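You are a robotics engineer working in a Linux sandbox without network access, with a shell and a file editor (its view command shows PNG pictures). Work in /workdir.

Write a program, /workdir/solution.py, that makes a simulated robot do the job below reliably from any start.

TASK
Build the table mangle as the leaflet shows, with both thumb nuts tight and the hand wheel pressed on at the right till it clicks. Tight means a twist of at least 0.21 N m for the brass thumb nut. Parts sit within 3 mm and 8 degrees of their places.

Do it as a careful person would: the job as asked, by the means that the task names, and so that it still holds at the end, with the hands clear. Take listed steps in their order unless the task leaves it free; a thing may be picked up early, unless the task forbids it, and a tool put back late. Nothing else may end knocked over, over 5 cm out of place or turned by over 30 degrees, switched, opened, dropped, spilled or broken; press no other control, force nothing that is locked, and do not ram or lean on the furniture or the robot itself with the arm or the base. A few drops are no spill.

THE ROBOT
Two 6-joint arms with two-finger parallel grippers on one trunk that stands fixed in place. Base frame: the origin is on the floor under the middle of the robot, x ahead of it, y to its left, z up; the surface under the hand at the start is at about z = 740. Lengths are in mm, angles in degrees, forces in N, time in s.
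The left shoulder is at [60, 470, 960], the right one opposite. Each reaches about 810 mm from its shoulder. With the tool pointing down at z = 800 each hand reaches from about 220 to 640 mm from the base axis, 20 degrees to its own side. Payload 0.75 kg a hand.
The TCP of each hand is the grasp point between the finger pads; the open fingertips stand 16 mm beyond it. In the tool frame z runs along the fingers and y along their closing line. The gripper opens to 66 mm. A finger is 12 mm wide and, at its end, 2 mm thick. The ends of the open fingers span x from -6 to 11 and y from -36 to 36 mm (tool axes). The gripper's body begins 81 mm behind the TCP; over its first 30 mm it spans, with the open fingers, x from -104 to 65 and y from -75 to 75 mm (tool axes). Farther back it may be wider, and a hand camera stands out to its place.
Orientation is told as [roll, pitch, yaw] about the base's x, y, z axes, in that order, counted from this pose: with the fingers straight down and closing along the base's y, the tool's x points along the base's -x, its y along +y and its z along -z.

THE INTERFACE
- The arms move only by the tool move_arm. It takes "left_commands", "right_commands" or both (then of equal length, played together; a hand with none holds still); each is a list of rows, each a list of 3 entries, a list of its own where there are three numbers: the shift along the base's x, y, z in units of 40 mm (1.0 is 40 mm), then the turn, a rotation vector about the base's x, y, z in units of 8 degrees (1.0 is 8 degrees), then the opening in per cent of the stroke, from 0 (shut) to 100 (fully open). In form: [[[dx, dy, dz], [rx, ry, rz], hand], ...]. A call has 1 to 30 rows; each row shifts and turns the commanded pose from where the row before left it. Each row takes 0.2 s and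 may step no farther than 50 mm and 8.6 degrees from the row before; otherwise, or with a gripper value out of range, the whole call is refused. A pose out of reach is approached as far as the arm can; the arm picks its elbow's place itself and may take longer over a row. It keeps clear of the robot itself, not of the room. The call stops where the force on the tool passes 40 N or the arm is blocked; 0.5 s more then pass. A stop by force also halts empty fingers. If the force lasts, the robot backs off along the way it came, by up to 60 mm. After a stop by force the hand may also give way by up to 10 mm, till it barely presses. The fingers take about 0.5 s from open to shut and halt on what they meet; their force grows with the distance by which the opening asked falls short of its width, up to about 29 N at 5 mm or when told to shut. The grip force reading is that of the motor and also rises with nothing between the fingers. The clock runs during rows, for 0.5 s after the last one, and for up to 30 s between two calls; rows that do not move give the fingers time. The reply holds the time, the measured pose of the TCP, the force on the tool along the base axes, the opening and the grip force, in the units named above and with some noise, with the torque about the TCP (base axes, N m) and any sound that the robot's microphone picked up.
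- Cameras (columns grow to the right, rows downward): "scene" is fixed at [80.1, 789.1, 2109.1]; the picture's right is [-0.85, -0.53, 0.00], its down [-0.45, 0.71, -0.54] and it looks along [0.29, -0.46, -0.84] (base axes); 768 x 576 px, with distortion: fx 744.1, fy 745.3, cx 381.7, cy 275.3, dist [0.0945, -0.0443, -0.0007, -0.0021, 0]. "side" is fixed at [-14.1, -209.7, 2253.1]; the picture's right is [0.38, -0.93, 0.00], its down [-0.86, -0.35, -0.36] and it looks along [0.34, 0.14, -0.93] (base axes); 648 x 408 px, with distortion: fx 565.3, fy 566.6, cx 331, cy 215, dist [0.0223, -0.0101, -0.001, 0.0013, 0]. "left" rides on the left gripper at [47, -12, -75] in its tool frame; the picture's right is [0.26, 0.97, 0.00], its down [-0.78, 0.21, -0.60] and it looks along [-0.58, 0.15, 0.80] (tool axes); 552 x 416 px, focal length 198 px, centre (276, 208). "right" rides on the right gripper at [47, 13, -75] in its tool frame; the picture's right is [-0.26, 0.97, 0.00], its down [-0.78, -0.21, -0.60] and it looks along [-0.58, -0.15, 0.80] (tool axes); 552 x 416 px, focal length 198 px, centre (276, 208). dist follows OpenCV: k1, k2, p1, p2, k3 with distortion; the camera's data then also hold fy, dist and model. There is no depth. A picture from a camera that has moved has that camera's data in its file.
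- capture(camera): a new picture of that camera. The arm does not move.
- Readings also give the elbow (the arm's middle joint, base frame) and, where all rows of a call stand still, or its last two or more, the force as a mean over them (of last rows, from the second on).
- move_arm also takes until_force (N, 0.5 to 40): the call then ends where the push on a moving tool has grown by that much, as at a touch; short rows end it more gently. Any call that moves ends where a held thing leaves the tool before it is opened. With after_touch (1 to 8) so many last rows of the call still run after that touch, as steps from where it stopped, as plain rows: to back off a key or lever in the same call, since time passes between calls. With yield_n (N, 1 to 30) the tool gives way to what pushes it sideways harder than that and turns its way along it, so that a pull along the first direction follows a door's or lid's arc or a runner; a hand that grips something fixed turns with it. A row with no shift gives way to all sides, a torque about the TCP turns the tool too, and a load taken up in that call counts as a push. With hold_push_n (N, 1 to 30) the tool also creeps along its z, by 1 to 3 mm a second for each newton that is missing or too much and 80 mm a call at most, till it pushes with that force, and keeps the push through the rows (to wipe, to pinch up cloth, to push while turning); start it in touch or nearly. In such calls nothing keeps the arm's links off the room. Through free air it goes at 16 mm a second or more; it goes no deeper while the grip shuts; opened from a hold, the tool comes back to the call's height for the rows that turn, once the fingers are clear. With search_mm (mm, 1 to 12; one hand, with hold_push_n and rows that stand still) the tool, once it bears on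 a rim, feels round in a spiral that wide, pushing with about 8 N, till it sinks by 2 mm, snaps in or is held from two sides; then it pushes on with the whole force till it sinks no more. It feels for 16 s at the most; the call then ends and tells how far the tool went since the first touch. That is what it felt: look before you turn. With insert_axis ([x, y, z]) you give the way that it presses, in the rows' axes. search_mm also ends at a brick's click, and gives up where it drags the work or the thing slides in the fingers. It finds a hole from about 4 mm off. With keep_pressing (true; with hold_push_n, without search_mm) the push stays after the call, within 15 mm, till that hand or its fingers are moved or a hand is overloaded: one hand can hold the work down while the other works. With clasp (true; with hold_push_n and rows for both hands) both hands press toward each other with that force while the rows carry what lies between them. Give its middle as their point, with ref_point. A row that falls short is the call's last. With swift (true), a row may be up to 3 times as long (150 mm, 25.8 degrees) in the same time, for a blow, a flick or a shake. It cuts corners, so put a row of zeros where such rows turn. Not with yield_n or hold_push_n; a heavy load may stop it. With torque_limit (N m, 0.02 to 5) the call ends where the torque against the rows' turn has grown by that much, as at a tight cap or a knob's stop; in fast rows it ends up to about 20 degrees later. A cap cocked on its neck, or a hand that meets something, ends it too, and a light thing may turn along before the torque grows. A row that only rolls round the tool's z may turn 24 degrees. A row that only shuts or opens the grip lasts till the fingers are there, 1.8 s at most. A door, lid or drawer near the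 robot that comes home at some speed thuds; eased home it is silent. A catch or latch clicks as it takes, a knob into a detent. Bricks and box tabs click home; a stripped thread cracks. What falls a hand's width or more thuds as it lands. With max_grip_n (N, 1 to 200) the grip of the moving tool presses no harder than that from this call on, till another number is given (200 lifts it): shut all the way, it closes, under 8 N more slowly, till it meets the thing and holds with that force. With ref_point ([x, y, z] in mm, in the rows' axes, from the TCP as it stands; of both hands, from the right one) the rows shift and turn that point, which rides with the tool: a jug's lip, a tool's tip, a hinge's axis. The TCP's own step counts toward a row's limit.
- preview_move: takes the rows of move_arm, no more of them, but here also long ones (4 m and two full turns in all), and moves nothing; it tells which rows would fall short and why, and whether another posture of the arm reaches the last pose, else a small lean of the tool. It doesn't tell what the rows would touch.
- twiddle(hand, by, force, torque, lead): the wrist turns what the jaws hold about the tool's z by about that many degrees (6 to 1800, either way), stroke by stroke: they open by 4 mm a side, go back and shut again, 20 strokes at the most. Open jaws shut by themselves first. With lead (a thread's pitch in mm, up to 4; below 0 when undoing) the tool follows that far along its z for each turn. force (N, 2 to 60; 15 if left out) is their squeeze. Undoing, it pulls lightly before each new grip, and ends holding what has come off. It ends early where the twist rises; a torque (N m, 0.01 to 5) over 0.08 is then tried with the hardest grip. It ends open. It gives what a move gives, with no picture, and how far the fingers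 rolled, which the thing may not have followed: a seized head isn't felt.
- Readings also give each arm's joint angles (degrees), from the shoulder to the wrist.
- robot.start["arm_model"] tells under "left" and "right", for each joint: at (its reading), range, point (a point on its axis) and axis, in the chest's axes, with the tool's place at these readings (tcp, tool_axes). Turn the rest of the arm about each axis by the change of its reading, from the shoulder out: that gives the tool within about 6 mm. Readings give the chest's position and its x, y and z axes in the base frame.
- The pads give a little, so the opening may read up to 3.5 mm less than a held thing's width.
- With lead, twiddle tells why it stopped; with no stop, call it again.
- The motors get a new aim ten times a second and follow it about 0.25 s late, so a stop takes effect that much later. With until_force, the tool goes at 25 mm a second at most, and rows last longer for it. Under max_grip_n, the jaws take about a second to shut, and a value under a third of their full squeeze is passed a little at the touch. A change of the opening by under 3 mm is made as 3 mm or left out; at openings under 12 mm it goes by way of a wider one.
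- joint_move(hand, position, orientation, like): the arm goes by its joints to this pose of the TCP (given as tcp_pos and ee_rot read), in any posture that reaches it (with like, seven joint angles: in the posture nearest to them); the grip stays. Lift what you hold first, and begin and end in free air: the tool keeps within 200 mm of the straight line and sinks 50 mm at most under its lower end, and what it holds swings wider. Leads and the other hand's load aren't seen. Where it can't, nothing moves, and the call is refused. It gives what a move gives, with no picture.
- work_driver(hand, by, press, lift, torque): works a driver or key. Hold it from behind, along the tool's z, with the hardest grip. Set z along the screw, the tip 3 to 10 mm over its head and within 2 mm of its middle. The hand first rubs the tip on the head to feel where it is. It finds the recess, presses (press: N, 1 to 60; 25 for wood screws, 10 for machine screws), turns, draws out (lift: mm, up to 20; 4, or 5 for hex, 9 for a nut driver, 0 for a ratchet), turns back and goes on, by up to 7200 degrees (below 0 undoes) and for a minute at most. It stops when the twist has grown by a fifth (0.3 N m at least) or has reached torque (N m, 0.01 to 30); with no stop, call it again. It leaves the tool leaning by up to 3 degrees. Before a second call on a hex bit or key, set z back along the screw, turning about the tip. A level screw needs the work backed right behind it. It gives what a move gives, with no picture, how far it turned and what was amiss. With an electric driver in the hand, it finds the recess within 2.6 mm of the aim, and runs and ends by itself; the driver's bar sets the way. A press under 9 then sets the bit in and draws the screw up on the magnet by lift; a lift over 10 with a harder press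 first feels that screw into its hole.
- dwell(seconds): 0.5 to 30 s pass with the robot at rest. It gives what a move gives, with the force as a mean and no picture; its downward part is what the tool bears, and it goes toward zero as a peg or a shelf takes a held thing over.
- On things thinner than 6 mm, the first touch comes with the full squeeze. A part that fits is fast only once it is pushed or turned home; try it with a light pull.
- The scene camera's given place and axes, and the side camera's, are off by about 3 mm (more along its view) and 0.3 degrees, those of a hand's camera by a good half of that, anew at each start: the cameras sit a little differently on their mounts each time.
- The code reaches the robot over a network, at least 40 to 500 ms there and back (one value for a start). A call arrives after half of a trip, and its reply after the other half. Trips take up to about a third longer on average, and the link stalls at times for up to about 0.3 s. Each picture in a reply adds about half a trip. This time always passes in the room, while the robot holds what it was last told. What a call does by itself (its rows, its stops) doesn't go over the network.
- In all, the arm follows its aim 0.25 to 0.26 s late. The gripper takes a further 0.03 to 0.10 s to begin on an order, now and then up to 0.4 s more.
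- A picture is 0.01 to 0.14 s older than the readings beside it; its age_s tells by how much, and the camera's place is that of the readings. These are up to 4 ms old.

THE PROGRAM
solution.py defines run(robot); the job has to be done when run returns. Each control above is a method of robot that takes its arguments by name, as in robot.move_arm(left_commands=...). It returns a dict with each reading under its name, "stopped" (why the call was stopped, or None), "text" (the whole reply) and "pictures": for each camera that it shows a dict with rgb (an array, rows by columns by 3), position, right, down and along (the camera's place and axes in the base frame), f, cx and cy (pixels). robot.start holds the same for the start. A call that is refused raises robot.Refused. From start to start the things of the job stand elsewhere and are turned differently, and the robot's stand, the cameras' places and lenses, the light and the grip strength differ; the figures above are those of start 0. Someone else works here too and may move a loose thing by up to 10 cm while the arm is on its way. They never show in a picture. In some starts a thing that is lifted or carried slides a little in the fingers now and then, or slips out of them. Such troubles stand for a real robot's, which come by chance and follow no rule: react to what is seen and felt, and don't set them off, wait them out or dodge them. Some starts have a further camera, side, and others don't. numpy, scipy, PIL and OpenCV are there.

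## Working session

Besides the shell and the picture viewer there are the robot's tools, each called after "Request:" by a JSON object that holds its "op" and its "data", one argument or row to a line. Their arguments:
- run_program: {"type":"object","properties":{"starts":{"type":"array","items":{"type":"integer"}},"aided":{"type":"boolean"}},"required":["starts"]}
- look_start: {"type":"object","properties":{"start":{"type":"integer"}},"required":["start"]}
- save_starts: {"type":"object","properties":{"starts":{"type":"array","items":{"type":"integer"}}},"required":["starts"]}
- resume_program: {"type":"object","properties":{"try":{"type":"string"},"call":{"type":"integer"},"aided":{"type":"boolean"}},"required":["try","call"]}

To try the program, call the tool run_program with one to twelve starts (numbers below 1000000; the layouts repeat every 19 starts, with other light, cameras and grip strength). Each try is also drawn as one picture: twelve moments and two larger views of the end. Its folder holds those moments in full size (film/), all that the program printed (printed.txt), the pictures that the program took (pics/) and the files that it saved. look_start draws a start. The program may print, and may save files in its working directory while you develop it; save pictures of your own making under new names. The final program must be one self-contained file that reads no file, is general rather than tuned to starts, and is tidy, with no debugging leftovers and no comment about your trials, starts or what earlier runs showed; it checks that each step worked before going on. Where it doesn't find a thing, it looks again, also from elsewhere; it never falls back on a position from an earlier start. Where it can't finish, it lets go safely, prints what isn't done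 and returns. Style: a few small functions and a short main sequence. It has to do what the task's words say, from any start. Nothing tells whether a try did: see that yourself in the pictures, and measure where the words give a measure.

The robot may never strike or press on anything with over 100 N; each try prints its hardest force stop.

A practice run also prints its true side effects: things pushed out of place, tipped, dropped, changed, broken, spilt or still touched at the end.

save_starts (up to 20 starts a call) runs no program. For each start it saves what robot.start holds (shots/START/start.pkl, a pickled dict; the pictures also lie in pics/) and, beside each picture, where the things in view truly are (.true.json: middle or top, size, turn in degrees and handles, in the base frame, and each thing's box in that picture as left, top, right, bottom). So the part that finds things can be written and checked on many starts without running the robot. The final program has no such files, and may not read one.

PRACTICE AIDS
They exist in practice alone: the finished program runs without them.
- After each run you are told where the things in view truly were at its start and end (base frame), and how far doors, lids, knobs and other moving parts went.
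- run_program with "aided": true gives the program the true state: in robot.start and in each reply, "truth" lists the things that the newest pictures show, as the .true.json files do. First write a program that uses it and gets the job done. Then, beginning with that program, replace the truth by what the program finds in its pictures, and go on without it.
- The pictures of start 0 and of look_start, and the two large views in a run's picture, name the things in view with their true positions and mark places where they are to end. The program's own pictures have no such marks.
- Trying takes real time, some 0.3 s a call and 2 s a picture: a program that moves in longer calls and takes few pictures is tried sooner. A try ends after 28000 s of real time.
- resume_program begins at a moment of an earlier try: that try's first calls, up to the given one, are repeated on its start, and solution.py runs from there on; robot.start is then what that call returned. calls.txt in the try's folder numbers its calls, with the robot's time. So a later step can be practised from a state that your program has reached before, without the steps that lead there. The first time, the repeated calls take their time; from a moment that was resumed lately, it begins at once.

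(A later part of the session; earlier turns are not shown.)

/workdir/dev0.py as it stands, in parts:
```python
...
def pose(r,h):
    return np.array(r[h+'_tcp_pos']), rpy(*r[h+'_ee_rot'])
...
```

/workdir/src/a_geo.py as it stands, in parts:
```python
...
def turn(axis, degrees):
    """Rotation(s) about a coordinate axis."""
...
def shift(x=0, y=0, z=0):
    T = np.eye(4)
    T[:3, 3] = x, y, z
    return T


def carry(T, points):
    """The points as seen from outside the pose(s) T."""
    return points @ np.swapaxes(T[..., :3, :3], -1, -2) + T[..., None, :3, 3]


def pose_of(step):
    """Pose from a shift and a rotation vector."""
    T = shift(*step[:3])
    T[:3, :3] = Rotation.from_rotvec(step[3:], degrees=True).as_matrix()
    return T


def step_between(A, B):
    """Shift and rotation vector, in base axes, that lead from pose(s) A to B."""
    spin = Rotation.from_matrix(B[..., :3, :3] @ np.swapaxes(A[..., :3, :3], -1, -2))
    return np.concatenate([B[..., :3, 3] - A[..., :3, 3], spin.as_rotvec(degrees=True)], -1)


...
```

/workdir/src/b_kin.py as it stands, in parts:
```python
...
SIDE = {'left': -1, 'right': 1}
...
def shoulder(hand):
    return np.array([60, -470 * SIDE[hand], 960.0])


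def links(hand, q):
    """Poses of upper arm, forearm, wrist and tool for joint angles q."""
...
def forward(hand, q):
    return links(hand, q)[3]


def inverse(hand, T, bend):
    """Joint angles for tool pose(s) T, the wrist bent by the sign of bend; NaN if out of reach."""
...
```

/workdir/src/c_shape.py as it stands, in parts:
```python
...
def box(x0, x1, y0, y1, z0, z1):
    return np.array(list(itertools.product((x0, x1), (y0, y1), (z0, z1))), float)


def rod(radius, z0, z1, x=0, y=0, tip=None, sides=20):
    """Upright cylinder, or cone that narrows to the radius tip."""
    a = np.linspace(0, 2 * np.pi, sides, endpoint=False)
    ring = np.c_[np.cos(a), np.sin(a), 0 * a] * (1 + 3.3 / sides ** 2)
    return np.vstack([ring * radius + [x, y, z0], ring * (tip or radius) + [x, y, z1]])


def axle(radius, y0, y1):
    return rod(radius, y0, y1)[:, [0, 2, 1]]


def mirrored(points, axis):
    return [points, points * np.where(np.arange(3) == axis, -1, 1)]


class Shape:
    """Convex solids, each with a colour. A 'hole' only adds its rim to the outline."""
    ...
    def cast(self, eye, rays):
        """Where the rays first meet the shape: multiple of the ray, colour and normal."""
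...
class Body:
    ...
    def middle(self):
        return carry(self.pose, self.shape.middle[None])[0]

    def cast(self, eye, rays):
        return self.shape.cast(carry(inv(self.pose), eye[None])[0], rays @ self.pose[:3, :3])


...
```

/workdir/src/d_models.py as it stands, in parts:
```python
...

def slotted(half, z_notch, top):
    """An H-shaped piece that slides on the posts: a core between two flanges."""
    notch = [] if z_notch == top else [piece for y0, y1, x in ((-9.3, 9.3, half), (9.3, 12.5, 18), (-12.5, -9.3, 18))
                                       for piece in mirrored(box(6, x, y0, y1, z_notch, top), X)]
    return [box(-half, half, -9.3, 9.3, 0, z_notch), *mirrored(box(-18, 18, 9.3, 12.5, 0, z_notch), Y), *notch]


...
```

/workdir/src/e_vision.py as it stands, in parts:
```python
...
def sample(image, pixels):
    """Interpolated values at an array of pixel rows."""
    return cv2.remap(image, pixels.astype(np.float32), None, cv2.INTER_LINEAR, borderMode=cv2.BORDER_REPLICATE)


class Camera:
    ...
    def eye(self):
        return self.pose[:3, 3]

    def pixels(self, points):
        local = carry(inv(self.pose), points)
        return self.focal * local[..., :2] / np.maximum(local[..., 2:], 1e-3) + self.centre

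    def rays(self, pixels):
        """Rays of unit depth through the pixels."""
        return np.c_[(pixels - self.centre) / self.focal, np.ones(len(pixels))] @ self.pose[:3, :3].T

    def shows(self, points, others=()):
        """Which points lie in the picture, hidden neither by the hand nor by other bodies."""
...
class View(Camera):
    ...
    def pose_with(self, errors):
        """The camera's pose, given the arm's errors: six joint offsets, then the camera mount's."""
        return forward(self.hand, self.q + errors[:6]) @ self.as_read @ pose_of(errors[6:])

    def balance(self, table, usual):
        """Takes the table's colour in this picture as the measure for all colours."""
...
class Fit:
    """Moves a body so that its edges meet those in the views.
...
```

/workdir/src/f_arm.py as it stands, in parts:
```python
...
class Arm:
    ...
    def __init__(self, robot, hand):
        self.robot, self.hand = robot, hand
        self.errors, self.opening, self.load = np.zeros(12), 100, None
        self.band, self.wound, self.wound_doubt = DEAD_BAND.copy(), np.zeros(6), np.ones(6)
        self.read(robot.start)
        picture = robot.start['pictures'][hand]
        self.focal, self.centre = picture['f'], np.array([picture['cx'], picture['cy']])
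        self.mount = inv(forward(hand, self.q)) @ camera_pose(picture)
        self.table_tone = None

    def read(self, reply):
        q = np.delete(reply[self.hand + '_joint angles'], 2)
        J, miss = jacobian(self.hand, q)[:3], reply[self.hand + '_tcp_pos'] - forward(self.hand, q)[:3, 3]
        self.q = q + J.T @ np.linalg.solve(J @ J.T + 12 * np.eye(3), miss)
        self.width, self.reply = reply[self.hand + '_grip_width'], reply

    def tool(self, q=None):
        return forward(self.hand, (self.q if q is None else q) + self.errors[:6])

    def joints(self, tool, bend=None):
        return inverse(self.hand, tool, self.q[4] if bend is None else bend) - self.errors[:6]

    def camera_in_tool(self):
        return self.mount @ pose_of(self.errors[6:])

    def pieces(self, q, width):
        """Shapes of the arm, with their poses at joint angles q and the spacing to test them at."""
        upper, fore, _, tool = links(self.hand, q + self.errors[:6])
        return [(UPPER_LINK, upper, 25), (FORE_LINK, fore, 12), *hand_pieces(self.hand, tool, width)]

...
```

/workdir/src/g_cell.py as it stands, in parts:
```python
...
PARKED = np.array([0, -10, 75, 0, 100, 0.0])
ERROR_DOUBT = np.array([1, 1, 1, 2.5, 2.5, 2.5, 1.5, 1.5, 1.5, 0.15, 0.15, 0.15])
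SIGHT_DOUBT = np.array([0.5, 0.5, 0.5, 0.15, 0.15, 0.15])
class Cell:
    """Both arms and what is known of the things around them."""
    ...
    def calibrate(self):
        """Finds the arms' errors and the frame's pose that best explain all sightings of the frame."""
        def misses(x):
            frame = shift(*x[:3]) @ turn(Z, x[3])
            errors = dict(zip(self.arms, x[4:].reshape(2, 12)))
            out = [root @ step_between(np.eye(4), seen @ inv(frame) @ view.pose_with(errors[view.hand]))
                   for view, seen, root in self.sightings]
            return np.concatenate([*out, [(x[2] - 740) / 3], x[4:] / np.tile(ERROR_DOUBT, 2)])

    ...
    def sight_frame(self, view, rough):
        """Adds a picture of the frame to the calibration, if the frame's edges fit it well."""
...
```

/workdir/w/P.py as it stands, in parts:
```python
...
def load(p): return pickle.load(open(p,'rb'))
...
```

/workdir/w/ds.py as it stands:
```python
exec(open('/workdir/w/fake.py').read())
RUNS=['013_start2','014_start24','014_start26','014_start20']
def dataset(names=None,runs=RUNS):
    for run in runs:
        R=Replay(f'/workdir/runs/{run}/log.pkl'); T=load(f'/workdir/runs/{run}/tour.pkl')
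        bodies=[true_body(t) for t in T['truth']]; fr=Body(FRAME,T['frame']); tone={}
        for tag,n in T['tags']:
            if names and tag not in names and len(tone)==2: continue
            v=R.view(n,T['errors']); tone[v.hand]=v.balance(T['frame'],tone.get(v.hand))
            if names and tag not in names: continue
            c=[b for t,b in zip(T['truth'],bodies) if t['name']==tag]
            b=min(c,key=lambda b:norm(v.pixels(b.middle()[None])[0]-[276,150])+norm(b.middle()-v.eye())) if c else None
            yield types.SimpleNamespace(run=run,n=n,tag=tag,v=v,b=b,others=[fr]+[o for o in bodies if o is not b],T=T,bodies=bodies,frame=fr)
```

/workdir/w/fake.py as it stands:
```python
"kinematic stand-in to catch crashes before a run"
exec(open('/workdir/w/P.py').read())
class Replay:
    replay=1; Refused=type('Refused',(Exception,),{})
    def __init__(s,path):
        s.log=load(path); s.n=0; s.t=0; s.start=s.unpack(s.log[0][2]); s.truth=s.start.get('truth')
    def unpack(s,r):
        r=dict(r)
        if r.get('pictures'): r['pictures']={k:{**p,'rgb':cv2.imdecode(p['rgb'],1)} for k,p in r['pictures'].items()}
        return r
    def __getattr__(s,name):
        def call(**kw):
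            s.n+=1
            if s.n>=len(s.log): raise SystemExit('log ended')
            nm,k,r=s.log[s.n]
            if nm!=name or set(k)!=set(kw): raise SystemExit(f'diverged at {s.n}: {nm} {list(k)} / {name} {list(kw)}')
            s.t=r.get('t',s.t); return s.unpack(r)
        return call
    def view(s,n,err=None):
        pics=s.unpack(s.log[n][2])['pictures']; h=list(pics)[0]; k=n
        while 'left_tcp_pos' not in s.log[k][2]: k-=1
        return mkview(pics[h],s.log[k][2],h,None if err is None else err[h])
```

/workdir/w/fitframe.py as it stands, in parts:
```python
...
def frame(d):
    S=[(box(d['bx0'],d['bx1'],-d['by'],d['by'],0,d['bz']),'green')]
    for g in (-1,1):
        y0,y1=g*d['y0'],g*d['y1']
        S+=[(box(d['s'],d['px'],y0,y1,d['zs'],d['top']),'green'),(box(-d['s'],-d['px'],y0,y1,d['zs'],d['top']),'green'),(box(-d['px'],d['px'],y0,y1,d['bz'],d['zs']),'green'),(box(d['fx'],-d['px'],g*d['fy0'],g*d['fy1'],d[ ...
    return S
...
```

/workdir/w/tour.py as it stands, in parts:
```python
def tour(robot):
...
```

View /workdir/w/c.png

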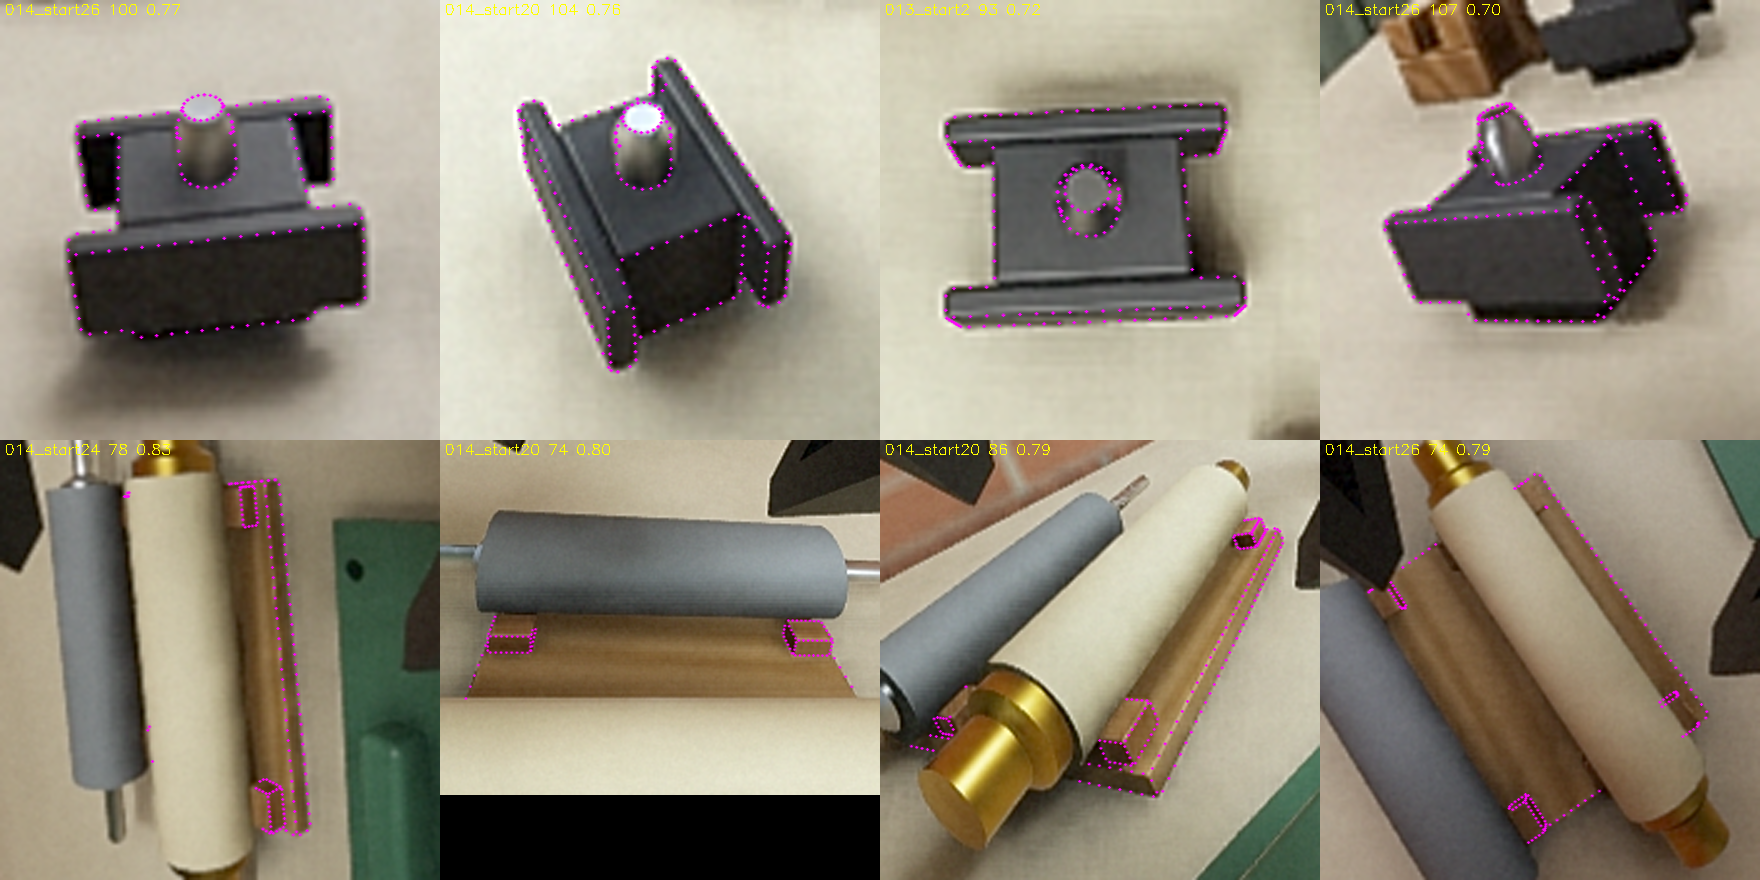

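```bash
cd /workdir; python - <<'EOF'
s=open('src/d_models.py').read()
head=s[:s.index('def slotted')]
new='''def both_ways(points):
    return [piece for half in mirrored(points, X) for piece in mirrored(half, Y)]


def wall(a, b, inner_a, inner_b, height):
    return np.array([[*corner, z] for corner in (a, b, inner_a, inner_b) for z in (0, height)])


# The frame's origin lies on the table, midway between the slots; y runs along the rollers.
# Each part has the frame's axes as it sits in the mangle, but for the wheel, whose axis is z.
FRAME = Shape(green=[box(-69.5, 48.6, -124.5, 124.5, 0, 8), *mirrored(box(-26, 26, 87.6, 102.6, 8, 47), Y),
                     *mirrored(box(-63.2, -26, 87.6, 102.6, 8, 64), Y), *both_ways(box(13, 26, 87.6, 102.6, 47, 164))],
              steel=[*mirrored(rod(3.4, 64, 81, -52, 95, 2.5), Y),
                     rod(2.3, 164, 188.3, -19.5, 95), rod(2.3, 164, 188.3, 19.5, -95)])
LEAFLET = Shape(white=[carry(turn(Y, 33), box(0, 3, -214, 214, 0, 317))])
LEAFLET_ZONE = Shape(white=[np.vstack([box(95, 450, -620, 50, 0, 0), box(260, 450, -620, 50, 280, 280)])])
REST = Shape(wood=[box(-74, 74, -70, 70, 0, 8), *both_ways(box(17, 27, 52, 68, 8, 15)),
                   *both_ways(box(57.5, 67.5, 52, 68, 8, 15))])
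PAN = Shape(steel=[box(-26, 26, -81, 81, 0, 2), *mirrored(box(27.5, 28.7, -78, 78, 0, 23.5), X),
                   *mirrored(box(-23, 23, 82.8, 84, 0, 23.5), Y),
                   *both_ways(wall((28.7, 78), (27, 82.3), (27.5, 78), (26.2, 81.5), 23.5)),
                   *both_ways(wall((23, 84), (27, 82.3), (23, 82.8), (26.2, 81.5), 23.5))])
BEARING = Shape(wood=[box(-12, 12, -9.1, 9.1, 0, 14.7), *mirrored(box(-18, 18, 9.1, 12.5, 0, 14.7), Y),
                      *mirrored(box(6, 12, -9.1, 9.1, 14.7, 26.8), X), *both_ways(box(6, 18, 9.1, 12.5, 14.7, 26.8))])
GREY_ROLLER = Shape(grey=[axle(20, -75, 75)], steel=[axle(4, -141, 111), *mirrored(axle(12.3, 75, 81, 4), Y)])
CREAM_ROLLER = Shape(cream=[axle(20, -75.2, 75.2)],
                     brass=[*mirrored(axle(11.8, 75, 103), Y), *mirrored(axle(16.9, 75, 82), Y),
                            *mirrored(axle(16.9, 82, 85.8, 11.8), Y)])
BLOCK = Shape(black=[box(-12, 12, -9.2, 9.2, 0, 18.8), *mirrored(box(-18, 18, 9.2, 12.5, 5.4, 18.8), Y)],
              steel=[rod(3.65, 18.8, 25.5), rod(3.65, 25.5, 28.8, tip=2.6)])
BUFFER = Shape(red=[rod(10.8, 0, 24)], hole=[rod(4.3, 0, 24)])
BAR = Shape(green=[box(-28, 28, -112, 112, 0, 7.7), box(-7, 7, -45, 45, 7.7, 25.5)],
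            hole=[rod(3.4, 0, 7.7, -19.5, 95), rod(3.4, 0, 7.7, 19.5, -95)])
NUT = Shape(brass=[rod(7.5, 0, 6.2), rod(13.1, 6.2, 17)], hole=[rod(2.8, 0, 17)])
BOARD = Shape(wood=[box(-20.8, 20.8, -110, 110, 0, 11.5)], hole=mirrored(rod(4.35, 0, 11.5, 0, 95), Y))
RIM = np.vstack([carry(turn(Z, a), box(37, 46.3, 0, 0, 0, 9.5)) for a in (0, 22.5)])
WHEEL = Shape(red=[rod(11.7, 0, 33.5), *carry(turn(Z, np.arange(16) * 22.5), RIM),
                   *carry(turn(Z, np.arange(4) * 90), box(11, 37.5, -2.7, 2.7, 1.9, 6.8))],
              wood=[rod(5.3, 9.5, 32, 40.7)])
'''
open('src/d_models.py','w').write(head+new)
s=open('src/c_shape.py').read()
s=s.replace("""def axle(radius, y0, y1):
    return rod(radius, y0, y1)[:, [0, 2, 1]]""","""def axle(radius, y0, y1, tip=None):
    return rod(radius, y0, y1, tip=tip)[:, [0, 2, 1]]""")
open('src/c_shape.py','w').write(s)
EOF
cat > w/cal1.py <<'EOF'
exec(open('/workdir/w/ds.py').read())
TRUE={'013_start2':(590,100),'014_start24':(640,100),'014_start26':(590,100),'014_start20':(590,150)}
out={}
for run in RUNS:
    R=Replay(f'/workdir/runs/{run}/log.pkl'); obs=[]
    for d in dataset(runs=[run]):
        h=d.v.hand; k=d.n-1; rows=[]
        while R.log[k][0]!='move_arm': k-=1
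        j=k-1
        while 'left_tcp_pos' not in R.log[j][2]: j-=1
        qs=[np.delete(R.log[i][2][h+'_joint angles'],2) for i in (j,k)]
        if d.tag in('frame','over'):
            f=Fit(d.frame,[d.v],d.bodies,np.array([5,5,5,1,1,1]),(6,4,3,2,2),pivot=d.v.pose); true=shift(*TRUE[run],740); W=f.weight; seen=inv(d.v.pose)@f.pose
            if f.score<.55 or f.met<150: continue
        elif d.tag in('drip pan','grey roller'): continue
        else:
            f=Fit(d.b,[d.v],d.others,np.array([8,8,8,1,1,2]),(12,8,6,4,3,2,2),pivot=shift(*d.b.middle())); true=d.b.pose
            if f.score<.62: continue
            W=f.weight; seen=inv(d.v.pose)@f.pose
        obs.append(dict(tag=d.tag,h=h,q=d.v.q,as_read=d.v.as_read,seen=seen,true=true,W=W,mid=None if d.b is None else d.b.shape.middle,dq=qs[1]-qs[0],n=d.n))
    out[run]=obs; print(run,len(obs))
pickle.dump(out,open('w/cal1.pkl','wb'))
EOF
time python w/cal1.py
cat > w/cal2.py <<'EOF'
exec(open('/workdir/w/P.py').read())
O=load('w/cal1.pkl')
def grav(h,q):
    u,f,w,t=links(h,q); P=[(u@shift(20,0,200))[:3,3],(f@shift(z=150))[:3,3],(t@shift(z=-120))[:3,3]]; m=[.8,.7,1.0]; s=shoulder(h)
    ax=[(s,u[:3,1],0),(f[:3,3],f[:3,1],1),(w[:3,3],f[:3,2],2),(w[:3,3],w[:3,1],2)]
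    return np.array([0,*[sum(mi*9.8*np.cross((p-o)/1000,[0,0,-1])@a for p,mi in list(zip(P,m))[k:]) for o,a,k in ax],0])*[1,1,1,SIDE[h],1,1]
for o in sum(O.values(),[]): o['g']=grav(o['h'],o['q']); o['g0']=o['g']
MODELS={'base':[], 'shoulder':['sh'],'grav':['g'],'backlash':['b'],'gsign':['gs'],'gain':['k'],'tilt':['tilt'],'all':['sh','g','b','k','tilt']}
def solve(obs,terms,show=False):
    sizes={'e':12,'sh':3,'g':6,'b':6,'gs':6,'k':6,'tilt':2}; pri={'e':[2,2,2,4,4,4,2,2,2,.2,.2,.2],'sh':[5]*3,'g':[.5]*6,'b':[.3]*6,'gs':[.3]*6,'k':[1]*6,'tilt':[1,1]}
    keys=['e']+terms; sig=np.concatenate([pri[k] for k in keys])
    def un(x):
        d={};i=0
        for k in keys: d[k]=x[i:i+sizes[k]]; i+=sizes[k]
        return d
    def res(x,raw=False):
        p=un(x); out=[]
        for o in obs:
            q=o['q']+p['e'][:6]+p.get('g',0)*o['g']+p.get('b',0)*np.sign(o['dq'])+p.get('gs',0)*np.tanh(o['g']*10)+p.get('k',0)*(o['q']-[40,40,70,0,50,0])/100
            C=forward(o['h'],q)@o['as_read']@pose_of(p['e'][6:])
            if 'tilt' in p: C=shift(*shoulder(o['h']))@pose_of(np.r_[0,0,0,p['tilt'],0])@shift(*-shoulder(o['h']))@C
            if 'sh' in p: C=shift(*p['sh'])@C
            if o['mid'] is None:
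                st=step_between(np.eye(4),o['seen']@inv(o['true'])@C); cov=inv(o['W'])+np.diag(np.array([.3,.3,.3,.08,.08,.08])**2)
            else:
                st=step_between(o['true']@shift(*o['mid']),C@o['seen']@shift(*o['mid']))[:3]; cov=inv(o['W'])[:3,:3]+np.eye(3)*.6**2
            out.append(st if raw else np.linalg.cholesky(inv(cov)).T@st)
        return out if raw else np.concatenate(out+[x/sig])
    r=least_squares(res,np.zeros(len(sig)),loss='soft_l1',f_scale=2,x_scale='jac',max_nfev=8)
    if show:
        for o,s in zip(obs,res(r.x,True)): print('   ',o['tag'],o['n'],o['q'].round(),s)
    return r.cost,un(r.x)
if __name__=='__main__':
  for run,obs in O.items():
    for h in SIDE:
        ob=[o for o in obs if o['h']==h]; print(run,h,len(ob))
        for name,terms in MODELS.items():
            c,p=solve(ob,terms); print(f'   {name:9s}{c:7.1f}',*[f'{k} {v}' for k,v in p.items() if k!='e' or name=='base'] if name!='all' else '')
EOF
time python w/cal2.py
```

```text
013_start2 40
014_start24 51
014_start26 52
014_start20 50
013_start2 left 20
   base       116.3 e [ 0.13 -0.01  0.4   0.33 -1.23  1.28  0.33  0.7  -0.98  0.04 -0.12 -0.1 ]
   shoulder    80.3 sh [-3.99 -0.11 -1.07]
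   grav        86.6 g [ 0.   -0.01  0.23  0.91 -0.13  0.  ]
   backlash   114.1 b [ 0.04 -0.01 -0.01 -0.09  0.02  0.09]
   gsign      100.8 gs [-0.   -0.   -0.02  0.26 -0.01  0.  ]
   gain        82.5 k [ 0.58 -0.09 -0.28 -0.29  0.22 -0.  ]
   tilt        76.5 tilt [0.42 1.15]
   all         49.0
013_start2 right 20
   base        77.7 e [ 0.51  0.35 -0.48 -1.87  1.09  3.15  1.07 -0.   -1.49 -0.15 -0.07  0.19]
   shoulder    39.9 sh [ 5.03  1.65 -2.01]
   grav        70.7 g [-0.    0.    0.15  0.18 -0.08  0.  ]
   backlash    73.9 b [-0.04  0.02 -0.06  0.04 -0.07 -0.01]
   gsign       85.3 gs [ 0.    0.13 -0.15 -0.01  0.01  0.  ]
   gain        57.3 k [-0.5  -1.2  -0.75 -0.06 -0.72  0.  ]
   tilt        80.1 tilt [-0.16 -0.21]
   all         36.6
014_start24 left 26
   base       200.0 e [ 1.75  0.26 -0.49 -4.64  0.99  2.04 -0.99 -0.78 -0.29  0.19  0.5  -0.52]
   shoulder   356.3 sh [-2.89 -8.74 -2.03]
   grav       194.2 g [ 0.    0.03 -0.    0.15  0.91  0.  ]
   backlash   199.8 b [-0.    0.04 -0.01  0.06  0.01  0.18]
   gsign      165.4 gs [ 0.    0.13 -0.32  0.13  0.35  0.  ]
   gain       176.8 k [-0.47 -2.18 -1.85 -0.16 -0.69 -0.21]
   tilt       199.3 tilt [-0.42  0.46]
   all        207.6
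014_start24 right 25
   base       253.6 e [ 1.41  0.21 -0.   -3.48 -0.75  2.94 -0.52 -0.15 -2.75  0.03 -0.43  0.88]
   shoulder   194.5 sh [-1.59  2.51  0.51]
   grav       232.4 g [0.   0.01 0.02 0.01 0.18 0.  ]
   backlash   240.9 b [ 0.11  0.04  0.01 -0.07  0.02 -0.16]
   gsign      247.6 gs [ 0.    0.1  -0.05  0.04  0.13  0.  ]
   gain       210.7 k [ 0.21 -0.31 -0.42  0.03 -0.52  0.04]
   tilt       253.5 tilt [-0.11  0.18]
   all        179.2
014_start26 left 24
   base       184.0 e [-0.   -0.04 -0.01 -0.17  0.49  4.67 -0.68 -0.56 -1.09  0.11  0.2  -0.06]
   shoulder   184.1 sh [0.28 0.08 0.35]
   grav       176.8 g [-0.   -0.01  0.01  0.22  0.03  0.  ]
   backlash    83.6 b [ 0.01  0.07  0.04  0.   -0.02  0.  ]
   gsign      176.4 gs [ 0.   -0.03 -0.01  0.04  0.04  0.  ]
   gain       125.5 k [-0.08 -0.46 -0.3  -0.03 -0.36  0.12]
   tilt       188.6 tilt [-0.01 -0.02]
   all         41.5
014_start26 right 28
   base        59.9 e [ 0.36  0.48 -0.54 -0.58  0.05  7.45  2.02  0.58 -3.74 -0.15  0.19  0.12]
   shoulder    46.2 sh [-2.12  1.33 -1.45]
   grav        59.9 g [-0.    0.01  0.03  0.33 -0.02  0.  ]
   backlash    59.9 b [ 0.   -0.02 -0.03 -0.01 -0.01 -0.  ]
   gsign       59.2 gs [ 0.    0.08 -0.08  0.11  0.02  0.  ]
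   gain        63.0 k [ 0.06 -0.51 -0.46 -0.24 -0.43 -0.01]
   tilt        57.4 tilt [-0.28  0.27]
   all         43.9
014_start20 left 26
   base        88.3 e [ 0.63  0.1   0.25 -1.35 -0.86  6.5  -0.33  0.85 -1.87 -0.05 -0.69  1.03]
   shoulder    67.3 sh [-1.54 -1.17 -0.31]
   grav        79.1 g [ 0.   -0.01  0.11  0.36 -0.15  0.  ]
   backlash    83.2 b [ 0.01  0.05  0.03 -0.03  0.04  0.01]
   gsign       86.8 gs [-0.   -0.01  0.11  0.09  0.01  0.  ]
   gain        72.2 k [ 0.21 -0.29 -0.2  -0.08  0.04  0.01]
   tilt        72.3 tilt [0.36 0.35]
   all         61.5
014_start20 right 24
   base       100.6 e [ 0.37  0.5  -0.51 -1.61  0.48 -0.76  0.42 -0.11  1.41 -0.3  -0.02 -0.02]
   shoulder    34.5 sh [3.87 2.77 0.51]
   grav        86.8 g [ 0.   -0.    0.08 -0.    0.41  0.  ]
   backlash    93.7 b [-0.02 -0.05 -0.03  0.07  0.02 -0.  ]
   gsign       93.3 gs [ 0.    0.02 -0.02 -0.06  0.1   0.  ]
   gain        47.7 k [-0.56 -2.   -0.9  -0.03 -0.43 -0.05]
   tilt        95.2 tilt [-0.02 -0.23]
   all         25.0
real	0m16.319s
user	0m16.367s
sys	0m0.104s

real	0m31.352s
user	0m31.464s
sys	0m0.028s
```

```bash
cd /workdir; python - <<'EOF'
s=open('w/cal2.py').read()
s=s.replace("""    r=least_squares(res,np.zeros(len(sig)),loss='soft_l1',f_scale=2,x_scale='jac',max_nfev=8)
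""","""    x=np.zeros(len(sig))
    for rep in range(2):
        r0=res(x); J=np.array([(res(x+.01*e)-r0)/.01 for e in np.eye(len(x))]).T; dx=0*x
        for it in range(12):
            rr=r0+J@dx; w=1/(1+(rr/2)**2) if it>2 or rep else np.ones(len(rr)); w[-len(x):]=1; dx=-np.linalg.solve(J.T@(J*w[:,None]),J.T@(r0*w))
        x=x+dx
    r=types.SimpleNamespace(x=x,cost=(2*np.log1p((res(x)/2)**2)).sum())
""")
s=s.replace("'all':['sh','g','b','k','tilt']","'sh+g':['sh','g'],'sh+k':['sh','k'],'all':['sh','g','b','k','tilt']")
open('w/cal2.py','w').write(s)
EOF
time python w/cal2.py
```

```text
013_start2 left 20
   base        85.2 e [ 0.13 -0.1   0.51  0.35 -1.34  1.28  0.54  0.45 -0.72  0.03 -0.1  -0.08]
   shoulder    47.2 sh [-4.24  0.26 -1.98]
   grav        67.3 g [ 0.   -0.01  0.2   0.85 -0.14  0.  ]
   backlash    80.1 b [ 0.03 -0.04 -0.01 -0.1   0.03  0.11]
   gsign       75.8 gs [ 0.   -0.    0.01  0.25 -0.01  0.  ]
   gain        65.2 k [ 0.65 -0.01 -0.15 -0.28  0.28  0.  ]
   tilt        60.5 tilt [0.45 1.2 ]
   sh+g        42.9 sh [-4.13  0.61 -0.65] g [ 0.   -0.04  0.12  0.36 -0.07  0.  ]
   sh+k        42.9 sh [-3.43 -0.01 -2.18] k [ 0.2  -0.14 -0.05 -0.12  0.2   0.01]
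   all         36.4
013_start2 right 20
   base        57.4 e [ 0.51  0.54 -0.69 -1.93  1.15  3.37  0.54  0.52 -2.03 -0.09  0.11  0.08]
   shoulder    25.4 sh [ 3.68  1.9  -1.32]
   grav        38.8 g [ 0.   -0.07  0.48  0.14 -0.12  0.  ]
   backlash    51.9 b [-0.04  0.03 -0.04  0.06 -0.05 -0.01]
   gsign       56.0 gs [ 0.    0.01 -0.02  0.01  0.08  0.  ]
   gain        40.5 k [-0.49 -1.2  -0.73 -0.01 -0.68 -0.  ]
   tilt        54.0 tilt [ 0.12 -0.41]
   sh+g        19.9 sh [ 3.11  1.8  -1.39] g [ 0.   -0.01  0.22  0.28 -0.03  0.  ]
   sh+k        22.2 sh [ 3.88  2.17 -2.  ] k [ 0.14 -0.26 -0.35 -0.07 -0.15 -0.03]
   all         18.0
014_start24 left 26
   base        94.1 e [ 1.71  1.04 -1.28 -4.49  1.31  2.75  0.08 -0.89 -2.04 -0.05  0.01  0.  ]
   shoulder    78.2 sh [-0.64 -2.81 -2.57]
   grav        79.2 g [ 0.   -0.08  0.14  0.71  0.15  0.  ]
   backlash    82.9 b [-0.01 -0.06 -0.03 -0.12 -0.09  0.06]
   gsign       86.8 gs [ 0.    0.02 -0.03  0.19  0.07  0.  ]
   gain        80.6 k [ 0.12 -0.98 -0.33 -0.44 -0.14 -0.02]
   tilt        84.6 tilt [0.28 0.67]
   sh+g        71.0 sh [-0.41 -2.39 -0.67] g [ 0.   -0.05  0.09  0.6   0.2   0.  ]
   sh+k        68.9 sh [ 0.   -2.82 -2.22] k [ 0.31 -0.52 -0.15 -0.36  0.   -0.03]
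   all         56.2
014_start24 right 25
   base        58.4 e [ 1.13  0.24 -0.06 -2.77 -0.61  3.04 -1.13 -0.5  -2.78  0.17  0.11  0.1 ]
   shoulder    53.2 sh [-1.04  1.54  1.31]
   grav        54.8 g [ 0.    0.01  0.19  0.16 -0.07  0.  ]
   backlash    54.1 b [ 0.01  0.03 -0.   -0.1  -0.01 -0.09]
   gsign       58.0 gs [ 0.    0.01 -0.    0.02 -0.03  0.  ]
   gain        56.3 k [ 0.02 -0.35 -0.38 -0.08 -0.2  -0.05]
   tilt        57.1 tilt [-0.22  0.15]
   sh+g        48.1 sh [-1.64  1.79  1.2 ] g [ 0.    0.01  0.22  0.19 -0.01  0.  ]
   sh+k        50.1 sh [-0.79  2.05  0.5 ] k [ 0.11 -0.29 -0.39 -0.08  0.   -0.05]
   all         41.0
014_start26 left 24
   base        66.8 e [ 0.02  0.5  -0.59 -0.18  0.8   5.57 -0.95 -0.27 -2.73 -0.02  0.13  0.09]
   shoulder    53.0 sh [ 1.81  0.52 -2.51]
   grav        50.4 g [ 0.   -0.08  0.15  0.31 -0.08  0.  ]
   backlash    65.6 b [-0.    0.06  0.05 -0.01 -0.   -0.01]
   gsign       65.1 gs [ 0.    0.01 -0.01  0.08  0.05  0.  ]
   gain        48.4 k [-0.12 -1.07 -0.36 -0.15 -0.22 -0.02]
   tilt        62.8 tilt [0.23 0.13]
   sh+g        45.4 sh [ 1.33  0.56 -0.82] g [ 0.   -0.05  0.12  0.31 -0.05  0.  ]
   sh+k        44.8 sh [ 1.44  0.53 -1.31] k [ 0.05 -0.73 -0.25 -0.16 -0.06 -0.01]
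   all         31.7
014_start26 right 28
   base        51.2 e [ 0.37  0.51 -0.56 -0.63  0.04  7.47  2.01  0.79 -3.8  -0.14  0.19  0.14]
   shoulder    39.6 sh [-2.26  1.11 -0.86]
   grav        49.1 g [ 0.   -0.02  0.1   0.23 -0.09  0.  ]
   backlash    49.4 b [ 0.01 -0.02 -0.03  0.01 -0.   -0.01]
   gsign       49.9 gs [ 0.    0.01 -0.01  0.1   0.04  0.  ]
   gain        45.5 k [ 0.16 -0.53 -0.47 -0.12 -0.31 -0.02]
   tilt        48.5 tilt [-0.26  0.26]
   sh+g        31.4 sh [-3.04  1.29 -1.22] g [ 0.   -0.05  0.23  0.12 -0.13  0.  ]
   sh+k        29.0 sh [-3.18  0.75 -0.65] k [-0.08 -1.   -0.64 -0.07 -0.42 -0.01]
   all         25.2
014_start20 left 26
   base        64.5 e [ 0.63  0.12  0.24 -1.35 -0.86  5.22 -1.15  0.74 -1.83 -0.07  0.   -0.  ]
   shoulder    55.4 sh [-1.61 -1.08 -0.74]
   grav        57.5 g [ 0.   -0.01  0.09  0.37 -0.03  0.  ]
   backlash    61.6 b [ 0.02  0.05  0.04 -0.02  0.05  0.05]
   gsign       61.1 gs [0.   0.   0.01 0.11 0.04 0.  ]
   gain        55.6 k [ 0.2  -0.5  -0.36 -0.15 -0.12 -0.01]
   tilt        54.6 tilt [0.32 0.41]
   sh+g        50.6 sh [-1.63 -0.95  0.39] g [ 0.   -0.02  0.1   0.25 -0.06  0.  ]
   sh+k        49.6 sh [-1.38 -1.16 -0.2 ] k [ 0.08 -0.57 -0.31 -0.11 -0.09 -0.01]
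   all         40.2
014_start20 right 24
   base        79.3 e [ 0.38  0.48 -0.48 -1.67  0.47 -0.73  0.37 -0.27  1.68 -0.27 -0.01 -0.01]
   shoulder    30.6 sh [3.45 2.89 0.45]
   grav        54.7 g [ 0.   -0.15  0.54 -0.02  0.    0.  ]
   backlash    73.8 b [-0.02 -0.07 -0.05  0.07  0.01  0.01]
   gsign       75.3 gs [ 0.    0.01 -0.01 -0.04  0.1   0.  ]
   gain        41.2 k [-0.53 -1.96 -0.92 -0.04 -0.47 -0.03]
   tilt        75.1 tilt [ 0.28 -0.51]
   sh+g        26.8 sh [2.82 2.5  1.4 ] g [ 0.   -0.08  0.19  0.15 -0.05  0.  ]
   sh+k        22.9 sh [2.67 1.97 1.52] k [-0.13 -0.95 -0.4  -0.09 -0.06 -0.01]
   all         20.5
real	0m10.771s
user	0m10.903s
sys	0m0.032s
```

```bash
cd /workdir; python - <<'EOF'
import re
s=open('src/f_arm.py').read()
s=s.replace("np.zeros(12), 100, None","np.zeros(15), 100, None")
s=s.replace("""        return forward(self.hand, (self.q if q is None else q) + self.errors[:6])""","""        return shift(*self.errors[12:]) @ forward(self.hand, (self.q if q is None else q) + self.errors[:6])""")
s=s.replace("""        return inverse(self.hand, tool, self.q[4] if bend is None else bend) - self.errors[:6]""","""        bend = self.q[4] if bend is None else bend
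        return inverse(self.hand, shift(*-self.errors[12:]) @ tool, bend) - self.errors[:6]""")
s=s.replace("pose_of(self.errors[6:])","pose_of(self.errors[6:12])")
s=s.replace("""        upper, fore, _, tool = links(self.hand, q + self.errors[:6])""","""        upper, fore, _, tool = (shift(*self.errors[12:]) @ link for link in links(self.hand, q + self.errors[:6]))""")
open('src/f_arm.py','w').write(s)
s=open('src/e_vision.py').read()
s=s.replace('''six joint offsets, then the camera mount's."""
        return forward(self.hand, self.q + errors[:6]) @ self.as_read @ pose_of(errors[6:])''','''those of the joints, the camera's mount and the base."""
        return shift(*errors[12:]) @ forward(self.hand, self.q + errors[:6]) @ self.as_read @ pose_of(errors[6:12])''')
open('src/e_vision.py','w').write(s)
s=open('src/g_cell.py').read()
s=s.replace("[1, 1, 1, 2.5, 2.5, 2.5, 1.5, 1.5, 1.5, 0.15, 0.15, 0.15]","[1, 0.7, 0.7, 2.5, 1.5, 4, 1.2, 1.2, 2.2, 0.15, 0.15, 0.15, 2.2, 2.2, 1.5]").replace("reshape(2, 12)","reshape(2, -1)").replace("(x[2] - 740) / 3","x[2] - 740")
open('src/g_cell.py','w').write(s)
EOF
cat > w/recal.py <<'EOF'
exec(open('/workdir/w/ds.py').read())
for run in sys.argv[1:] or RUNS:
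    R=Replay(f'runs/{run}/log.pkl'); T=load(f'runs/{run}/tour.pkl'); c=Cell(R); c.frame.pose=c.table.pose=T['frame']
    for h,a in c.arms.items(): a.errors=np.r_[T['errors'][h],np.zeros(3)][:15]
    t=time.time()
    for tag,n in T['tags']:
        if tag!='frame': continue
        v=R.view(n,{h:a.errors for h,a in c.arms.items()}); v.balance(c.frame.pose,None); c.screens=lambda *a:[]; f=c.sight_frame(v,False)
    c.calibrate(); print(run,round(time.time()-t,1),xyz(c.frame.pose),len(c.sightings)); [print('  ',a.errors) for a in c.arms.values()]
    T['errors']={h:a.errors for h,a in c.arms.items()}; T['frame']=c.frame.pose; pickle.dump(T,open(f'runs/{run}/tour.pkl','wb'))
EOF
python w/recal.py
cat > w/col.py <<'EOF'
exec(open('/workdir/w/ds.py').read())
from collections import defaultdict
S=defaultdict(list); rng=np.random.default_rng(0); dz=[]
for d in dataset():
    if d.b is None: 
        bodies=[(d.frame,'frame')]
        f=Fit(d.frame,[d.v],d.bodies,np.array([3,3,3,1,1,1]),(4,3,2),pivot=d.v.pose)
    else: f=Fit(d.b,[d.v],d.others,np.array([8,8,4,.5,.5,2]),(12,8,6,4,3,2,2),pivot=shift(*d.b.middle()))
    if f.score<.55: continue
    if d.b: dz.append((d.run,d.v.hand,d.tag,*f.step[:3]))
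    v=d.v; px=v.pixels(carry(f.pose,f.body.shape.corners)); lo=np.clip(px.min(0)-25,3,[548,385]).astype(int); hi=np.clip(px.max(0)+25,3,[548,385]).astype(int)
    g=np.stack(np.meshgrid(np.arange(lo[0],hi[0],1.),np.arange(lo[1],hi[1],1.)),-1).reshape(-1,2); g=g[rng.permutation(len(g))[:2500]]
    cs=[f.body.cast(v.eye(),v.rays(g+o)) for o in([0,0],[1.5,1.5],[-1.5,1.5],[1.5,-1.5],[-1.5,-1.5])]
    same=np.all([c[1]==cs[0][1] for c in cs],0); r=v.rays(g); tt=(740-v.eye()[2])/r[:,2]
    dep=np.where(cs[0][1]!='',cs[0][0],tt); P=v.eye()+r*dep[:,None]; oth=[o for o in d.others if o is not d.frame or d.b is not None]
    ok=same&(dep>0)&v.shows(P,oth)
    for o in([5,5],[-5,5],[5,-5],[-5,-5]): ok&=v.shows(v.eye()+v.rays(g+o)*dep[:,None],oth)
    tn=sample(v.tones,g[None])[0]
    for c in set(cs[0][1]):
        m=ok&(cs[0][1]==c)
        if c=='':
            m&=(P[:,0]>d.frame.pose[0,3]-240)&(P[:,0]<680)&(abs(P[:,1])<550)
            if 'roller' in d.tag: continue
        S[(c or 'table')+(' '+d.tag[-5:] if c in('wood','brass','steel','green','red') else '')].append(np.c_[tn[m][:300],np.full(min(300,m.sum()),RUNS.index(d.run))])
S={k:np.vstack(v) for k,v in S.items()}; pickle.dump(S,open('w/col.pkl','wb'))
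for k,v in sorted(S.items()): print(f'{k:14s}',len(v),*[np.percentile(v[:,i],[3,20,50,80,97]) for i in range(3)])
for run in RUNS:
    for h in SIDE:
        a=np.array([x[3:] for x in dz if x[0]==run and x[1]==h]); print(run,h,a.mean(0),a.std(0),a[:,2].min().round(1),a[:,2].max().round(1))
im=np.full((700,1500,3),255,np.uint8); cols={'table':(150,150,150),'green':(0,160,0),'red':(0,0,255),'wood':(0,90,180),'brass':(0,210,230),'black':(0,0,0),'grey':(200,100,0),'steel':(255,0,255),'cream':(200,200,0)}
for k,v in sorted(S.items(),key=lambda kv:kv[0]!='table'):
    for p in v[rng.permutation(len(v))[:4000 if k=='table' else 1000]]:
        cv2.circle(im,(int(330+p[0]*220),int(150-p[1]*220)),1,cols[k.split()[0]],-1); cv2.circle(im,(int(1330+p[2]*180),int(150-p[1]*220)),1,cols[k.split()[0]],-1)
cv2.imwrite('w/c.png',im)
EOF
time python w/col.py
```

```text
013_start2 4.7 [591.85  95.48 740.74   0.     0.    -0.36] 17
   [ 0.38  0.14 -0.11  0.34 -1.33  1.16 -0.44  0.12  0.38 -0.01  0.    0.01 -0.05  0.29 -1.12]
   [ 0.2   0.22 -0.25 -1.9   1.2   3.39  0.19  0.48 -2.39 -0.06  0.13  0.1   0.05 -0.29 -0.53]
014_start24 2.6 [649.51 116.29 740.95   0.     0.     1.47] 10
   [ 0.05  0.65 -1.07 -4.52  1.35  2.59 -0.04 -1.26 -1.24 -0.06  0.03  0.02 -0.29 -0.5  -2.21]
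   [ 0.57  0.31 -0.13 -0.91 -0.57  0.27  0.1   0.11  4.53  0.03 -0.02 -0.01  1.71  3.85 -0.1 ]
014_start26 2.6 [589.49 100.82 740.82   0.     0.     0.24] 9
   [ 0.    0.1  -0.31 -0.21  0.78  5.75 -0.9  -0.22 -2.65  0.02  0.06  0.05 -0.   -0.   -2.06]
   [0. 0. 0. 0. 0. 0. 0. 0. 0. 0. 0. 0. 0. 0. 0.]
014_start20 4.0 [591.8  146.99 740.34   0.     0.    -0.42] 15
   [ 0.64  0.08  0.07 -1.35 -0.94  4.85 -0.58 -0.06 -0.35 -0.06 -0.03 -0.02 -0.15 -1.36 -0.92]
   [ 0.09  0.32 -0.13 -1.67  0.54 -0.58 -0.07  0.21  1.   -0.21  0.11  0.08  0.15  1.36  0.12]
black          3295 [-0.09 -0.06 -0.02  0.03  0.11] [-0.09  0.03  0.12  0.17  0.21] [-2.6  -2.19 -1.68 -1.18 -0.83]
brass b nut    4932 [-0.04  0.18  0.36  0.47  0.66] [-1.51 -1.32 -1.16 -0.87 -0.13] [-2.02 -1.28 -0.81 -0.39  0.12]
brass oller    1029 [0.05 0.3  0.38 0.51 0.67] [-1.64 -1.44 -1.28 -0.92 -0.44] [-1.78 -1.41 -1.1  -0.71  0.17]
cream          2466 [-0.    0.01  0.03  0.11  0.3 ] [-0.43 -0.21 -0.11 -0.06 -0.04] [-1.1  -0.42 -0.04  0.08  0.14]
green frame    15786 [-0.68 -0.59 -0.53 -0.43 -0.23] [-0.31 -0.2  -0.16 -0.12 -0.07] [-1.91 -1.2  -0.76 -0.58 -0.43]
green over     2710 [-0.65 -0.57 -0.52 -0.41 -0.22] [-0.33 -0.2  -0.16 -0.12 -0.07] [-2.2  -1.3  -0.73 -0.54 -0.39]
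green p bar    2400 [-0.64 -0.56 -0.5  -0.32 -0.17] [-0.29 -0.19 -0.15 -0.06  0.03] [-1.88 -1.12 -0.67 -0.49 -0.1 ]
grey           1597 [-0.09 -0.07 -0.05 -0.    0.16] [-0.1   0.07  0.11  0.14  0.16] [-1.61 -1.08 -0.7  -0.51 -0.38]
red uffer      6072 [0.81 0.96 1.1  1.19 1.42] [-0.31 -0.23 -0.18 -0.11  0.11] [-3.35 -2.33 -1.72 -1.23 -0.91]
red wheel      2190 [0.46 0.83 1.03 1.17 1.29] [-0.18 -0.11 -0.06  0.    0.08] [-2.57 -1.96 -1.52 -1.18 -0.59]
steel block    186 [-0.07 -0.02  0.02  0.06  0.23] [-0.19 -0.07  0.    0.07  0.13] [-1.9  -1.36 -0.92 -0.55  0.03]
steel frame    161 [-0.09 -0.06 -0.02  0.03  0.22] [-0.13 -0.06  0.06  0.13  0.18] [-1.37 -0.9  -0.48 -0.07  0.22]
steel oller    193 [-0.09 -0.02  0.04  0.15  0.28] [-0.19 -0.13 -0.07  0.06  0.14] [-1.71 -1.21 -0.76 -0.31  0.23]
steel over     4 [-0.1  -0.06 -0.03 -0.02 -0.01] [-0.12 -0.02  0.08  0.11  0.11] [-0.75 -0.5  -0.13  0.04  0.05]
steel p pan    1200 [-0.08 -0.05  0.    0.05  0.13] [-0.08 -0.02  0.08  0.12  0.18] [-1.27 -0.79 -0.5  -0.25  0.1 ]
table          47928 [-0.03 -0.01  0.    0.03  0.11] [-0.14 -0.05 -0.    0.03  0.06] [-0.89 -0.26 -0.04  0.05  0.14]
wood aring     3854 [0.14 0.29 0.38 0.46 0.63] [-0.74 -0.54 -0.45 -0.3  -0.07] [-2.68 -1.91 -1.33 -0.7  -0.24]
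wood board     3000 [0.15 0.22 0.3  0.37 0.46] [-0.61 -0.52 -0.43 -0.21 -0.12] [-1.5  -0.76 -0.43 -0.25 -0.13]
wood wheel     94 [0.21 0.33 0.37 0.44 0.47] [-0.54 -0.49 -0.46 -0.42 -0.19] [-1.66 -1.33 -1.04 -0.73 -0.44]
013_start2 left [ 3.63 -3.58 -2.66] [1.4  1.26 1.36] -4.5 -0.9
013_start2 right [-0.4  -4.01 -1.66] [1.57 1.41 1.33] -4.4 0.5
014_start24 left [ 2.12 10.94 -2.04] [1.18 3.87 0.9 ] -3.0 -0.5
014_start24 right [ 3.32  2.93 -5.71] [4.99 4.25 3.48] -12.1 3.5
014_start26 left [-0.83 -0.13 -2.19] [1.23 1.1  1.02] -3.8 -0.9
014_start26 right [ 1.17 -1.09 -1.97] [1.84 2.68 1.93] -5.9 1.7
014_start20 left [ 2.19 -2.04 -2.99] [1.23 1.6  0.74] -4.5 -2.2
014_start20 right [ 0.4  -2.88 -2.48] [0.81 0.99 1.19] -5.2 -1.1
real	0m21.811s
user	0m21.901s
sys	0m0.072s
```

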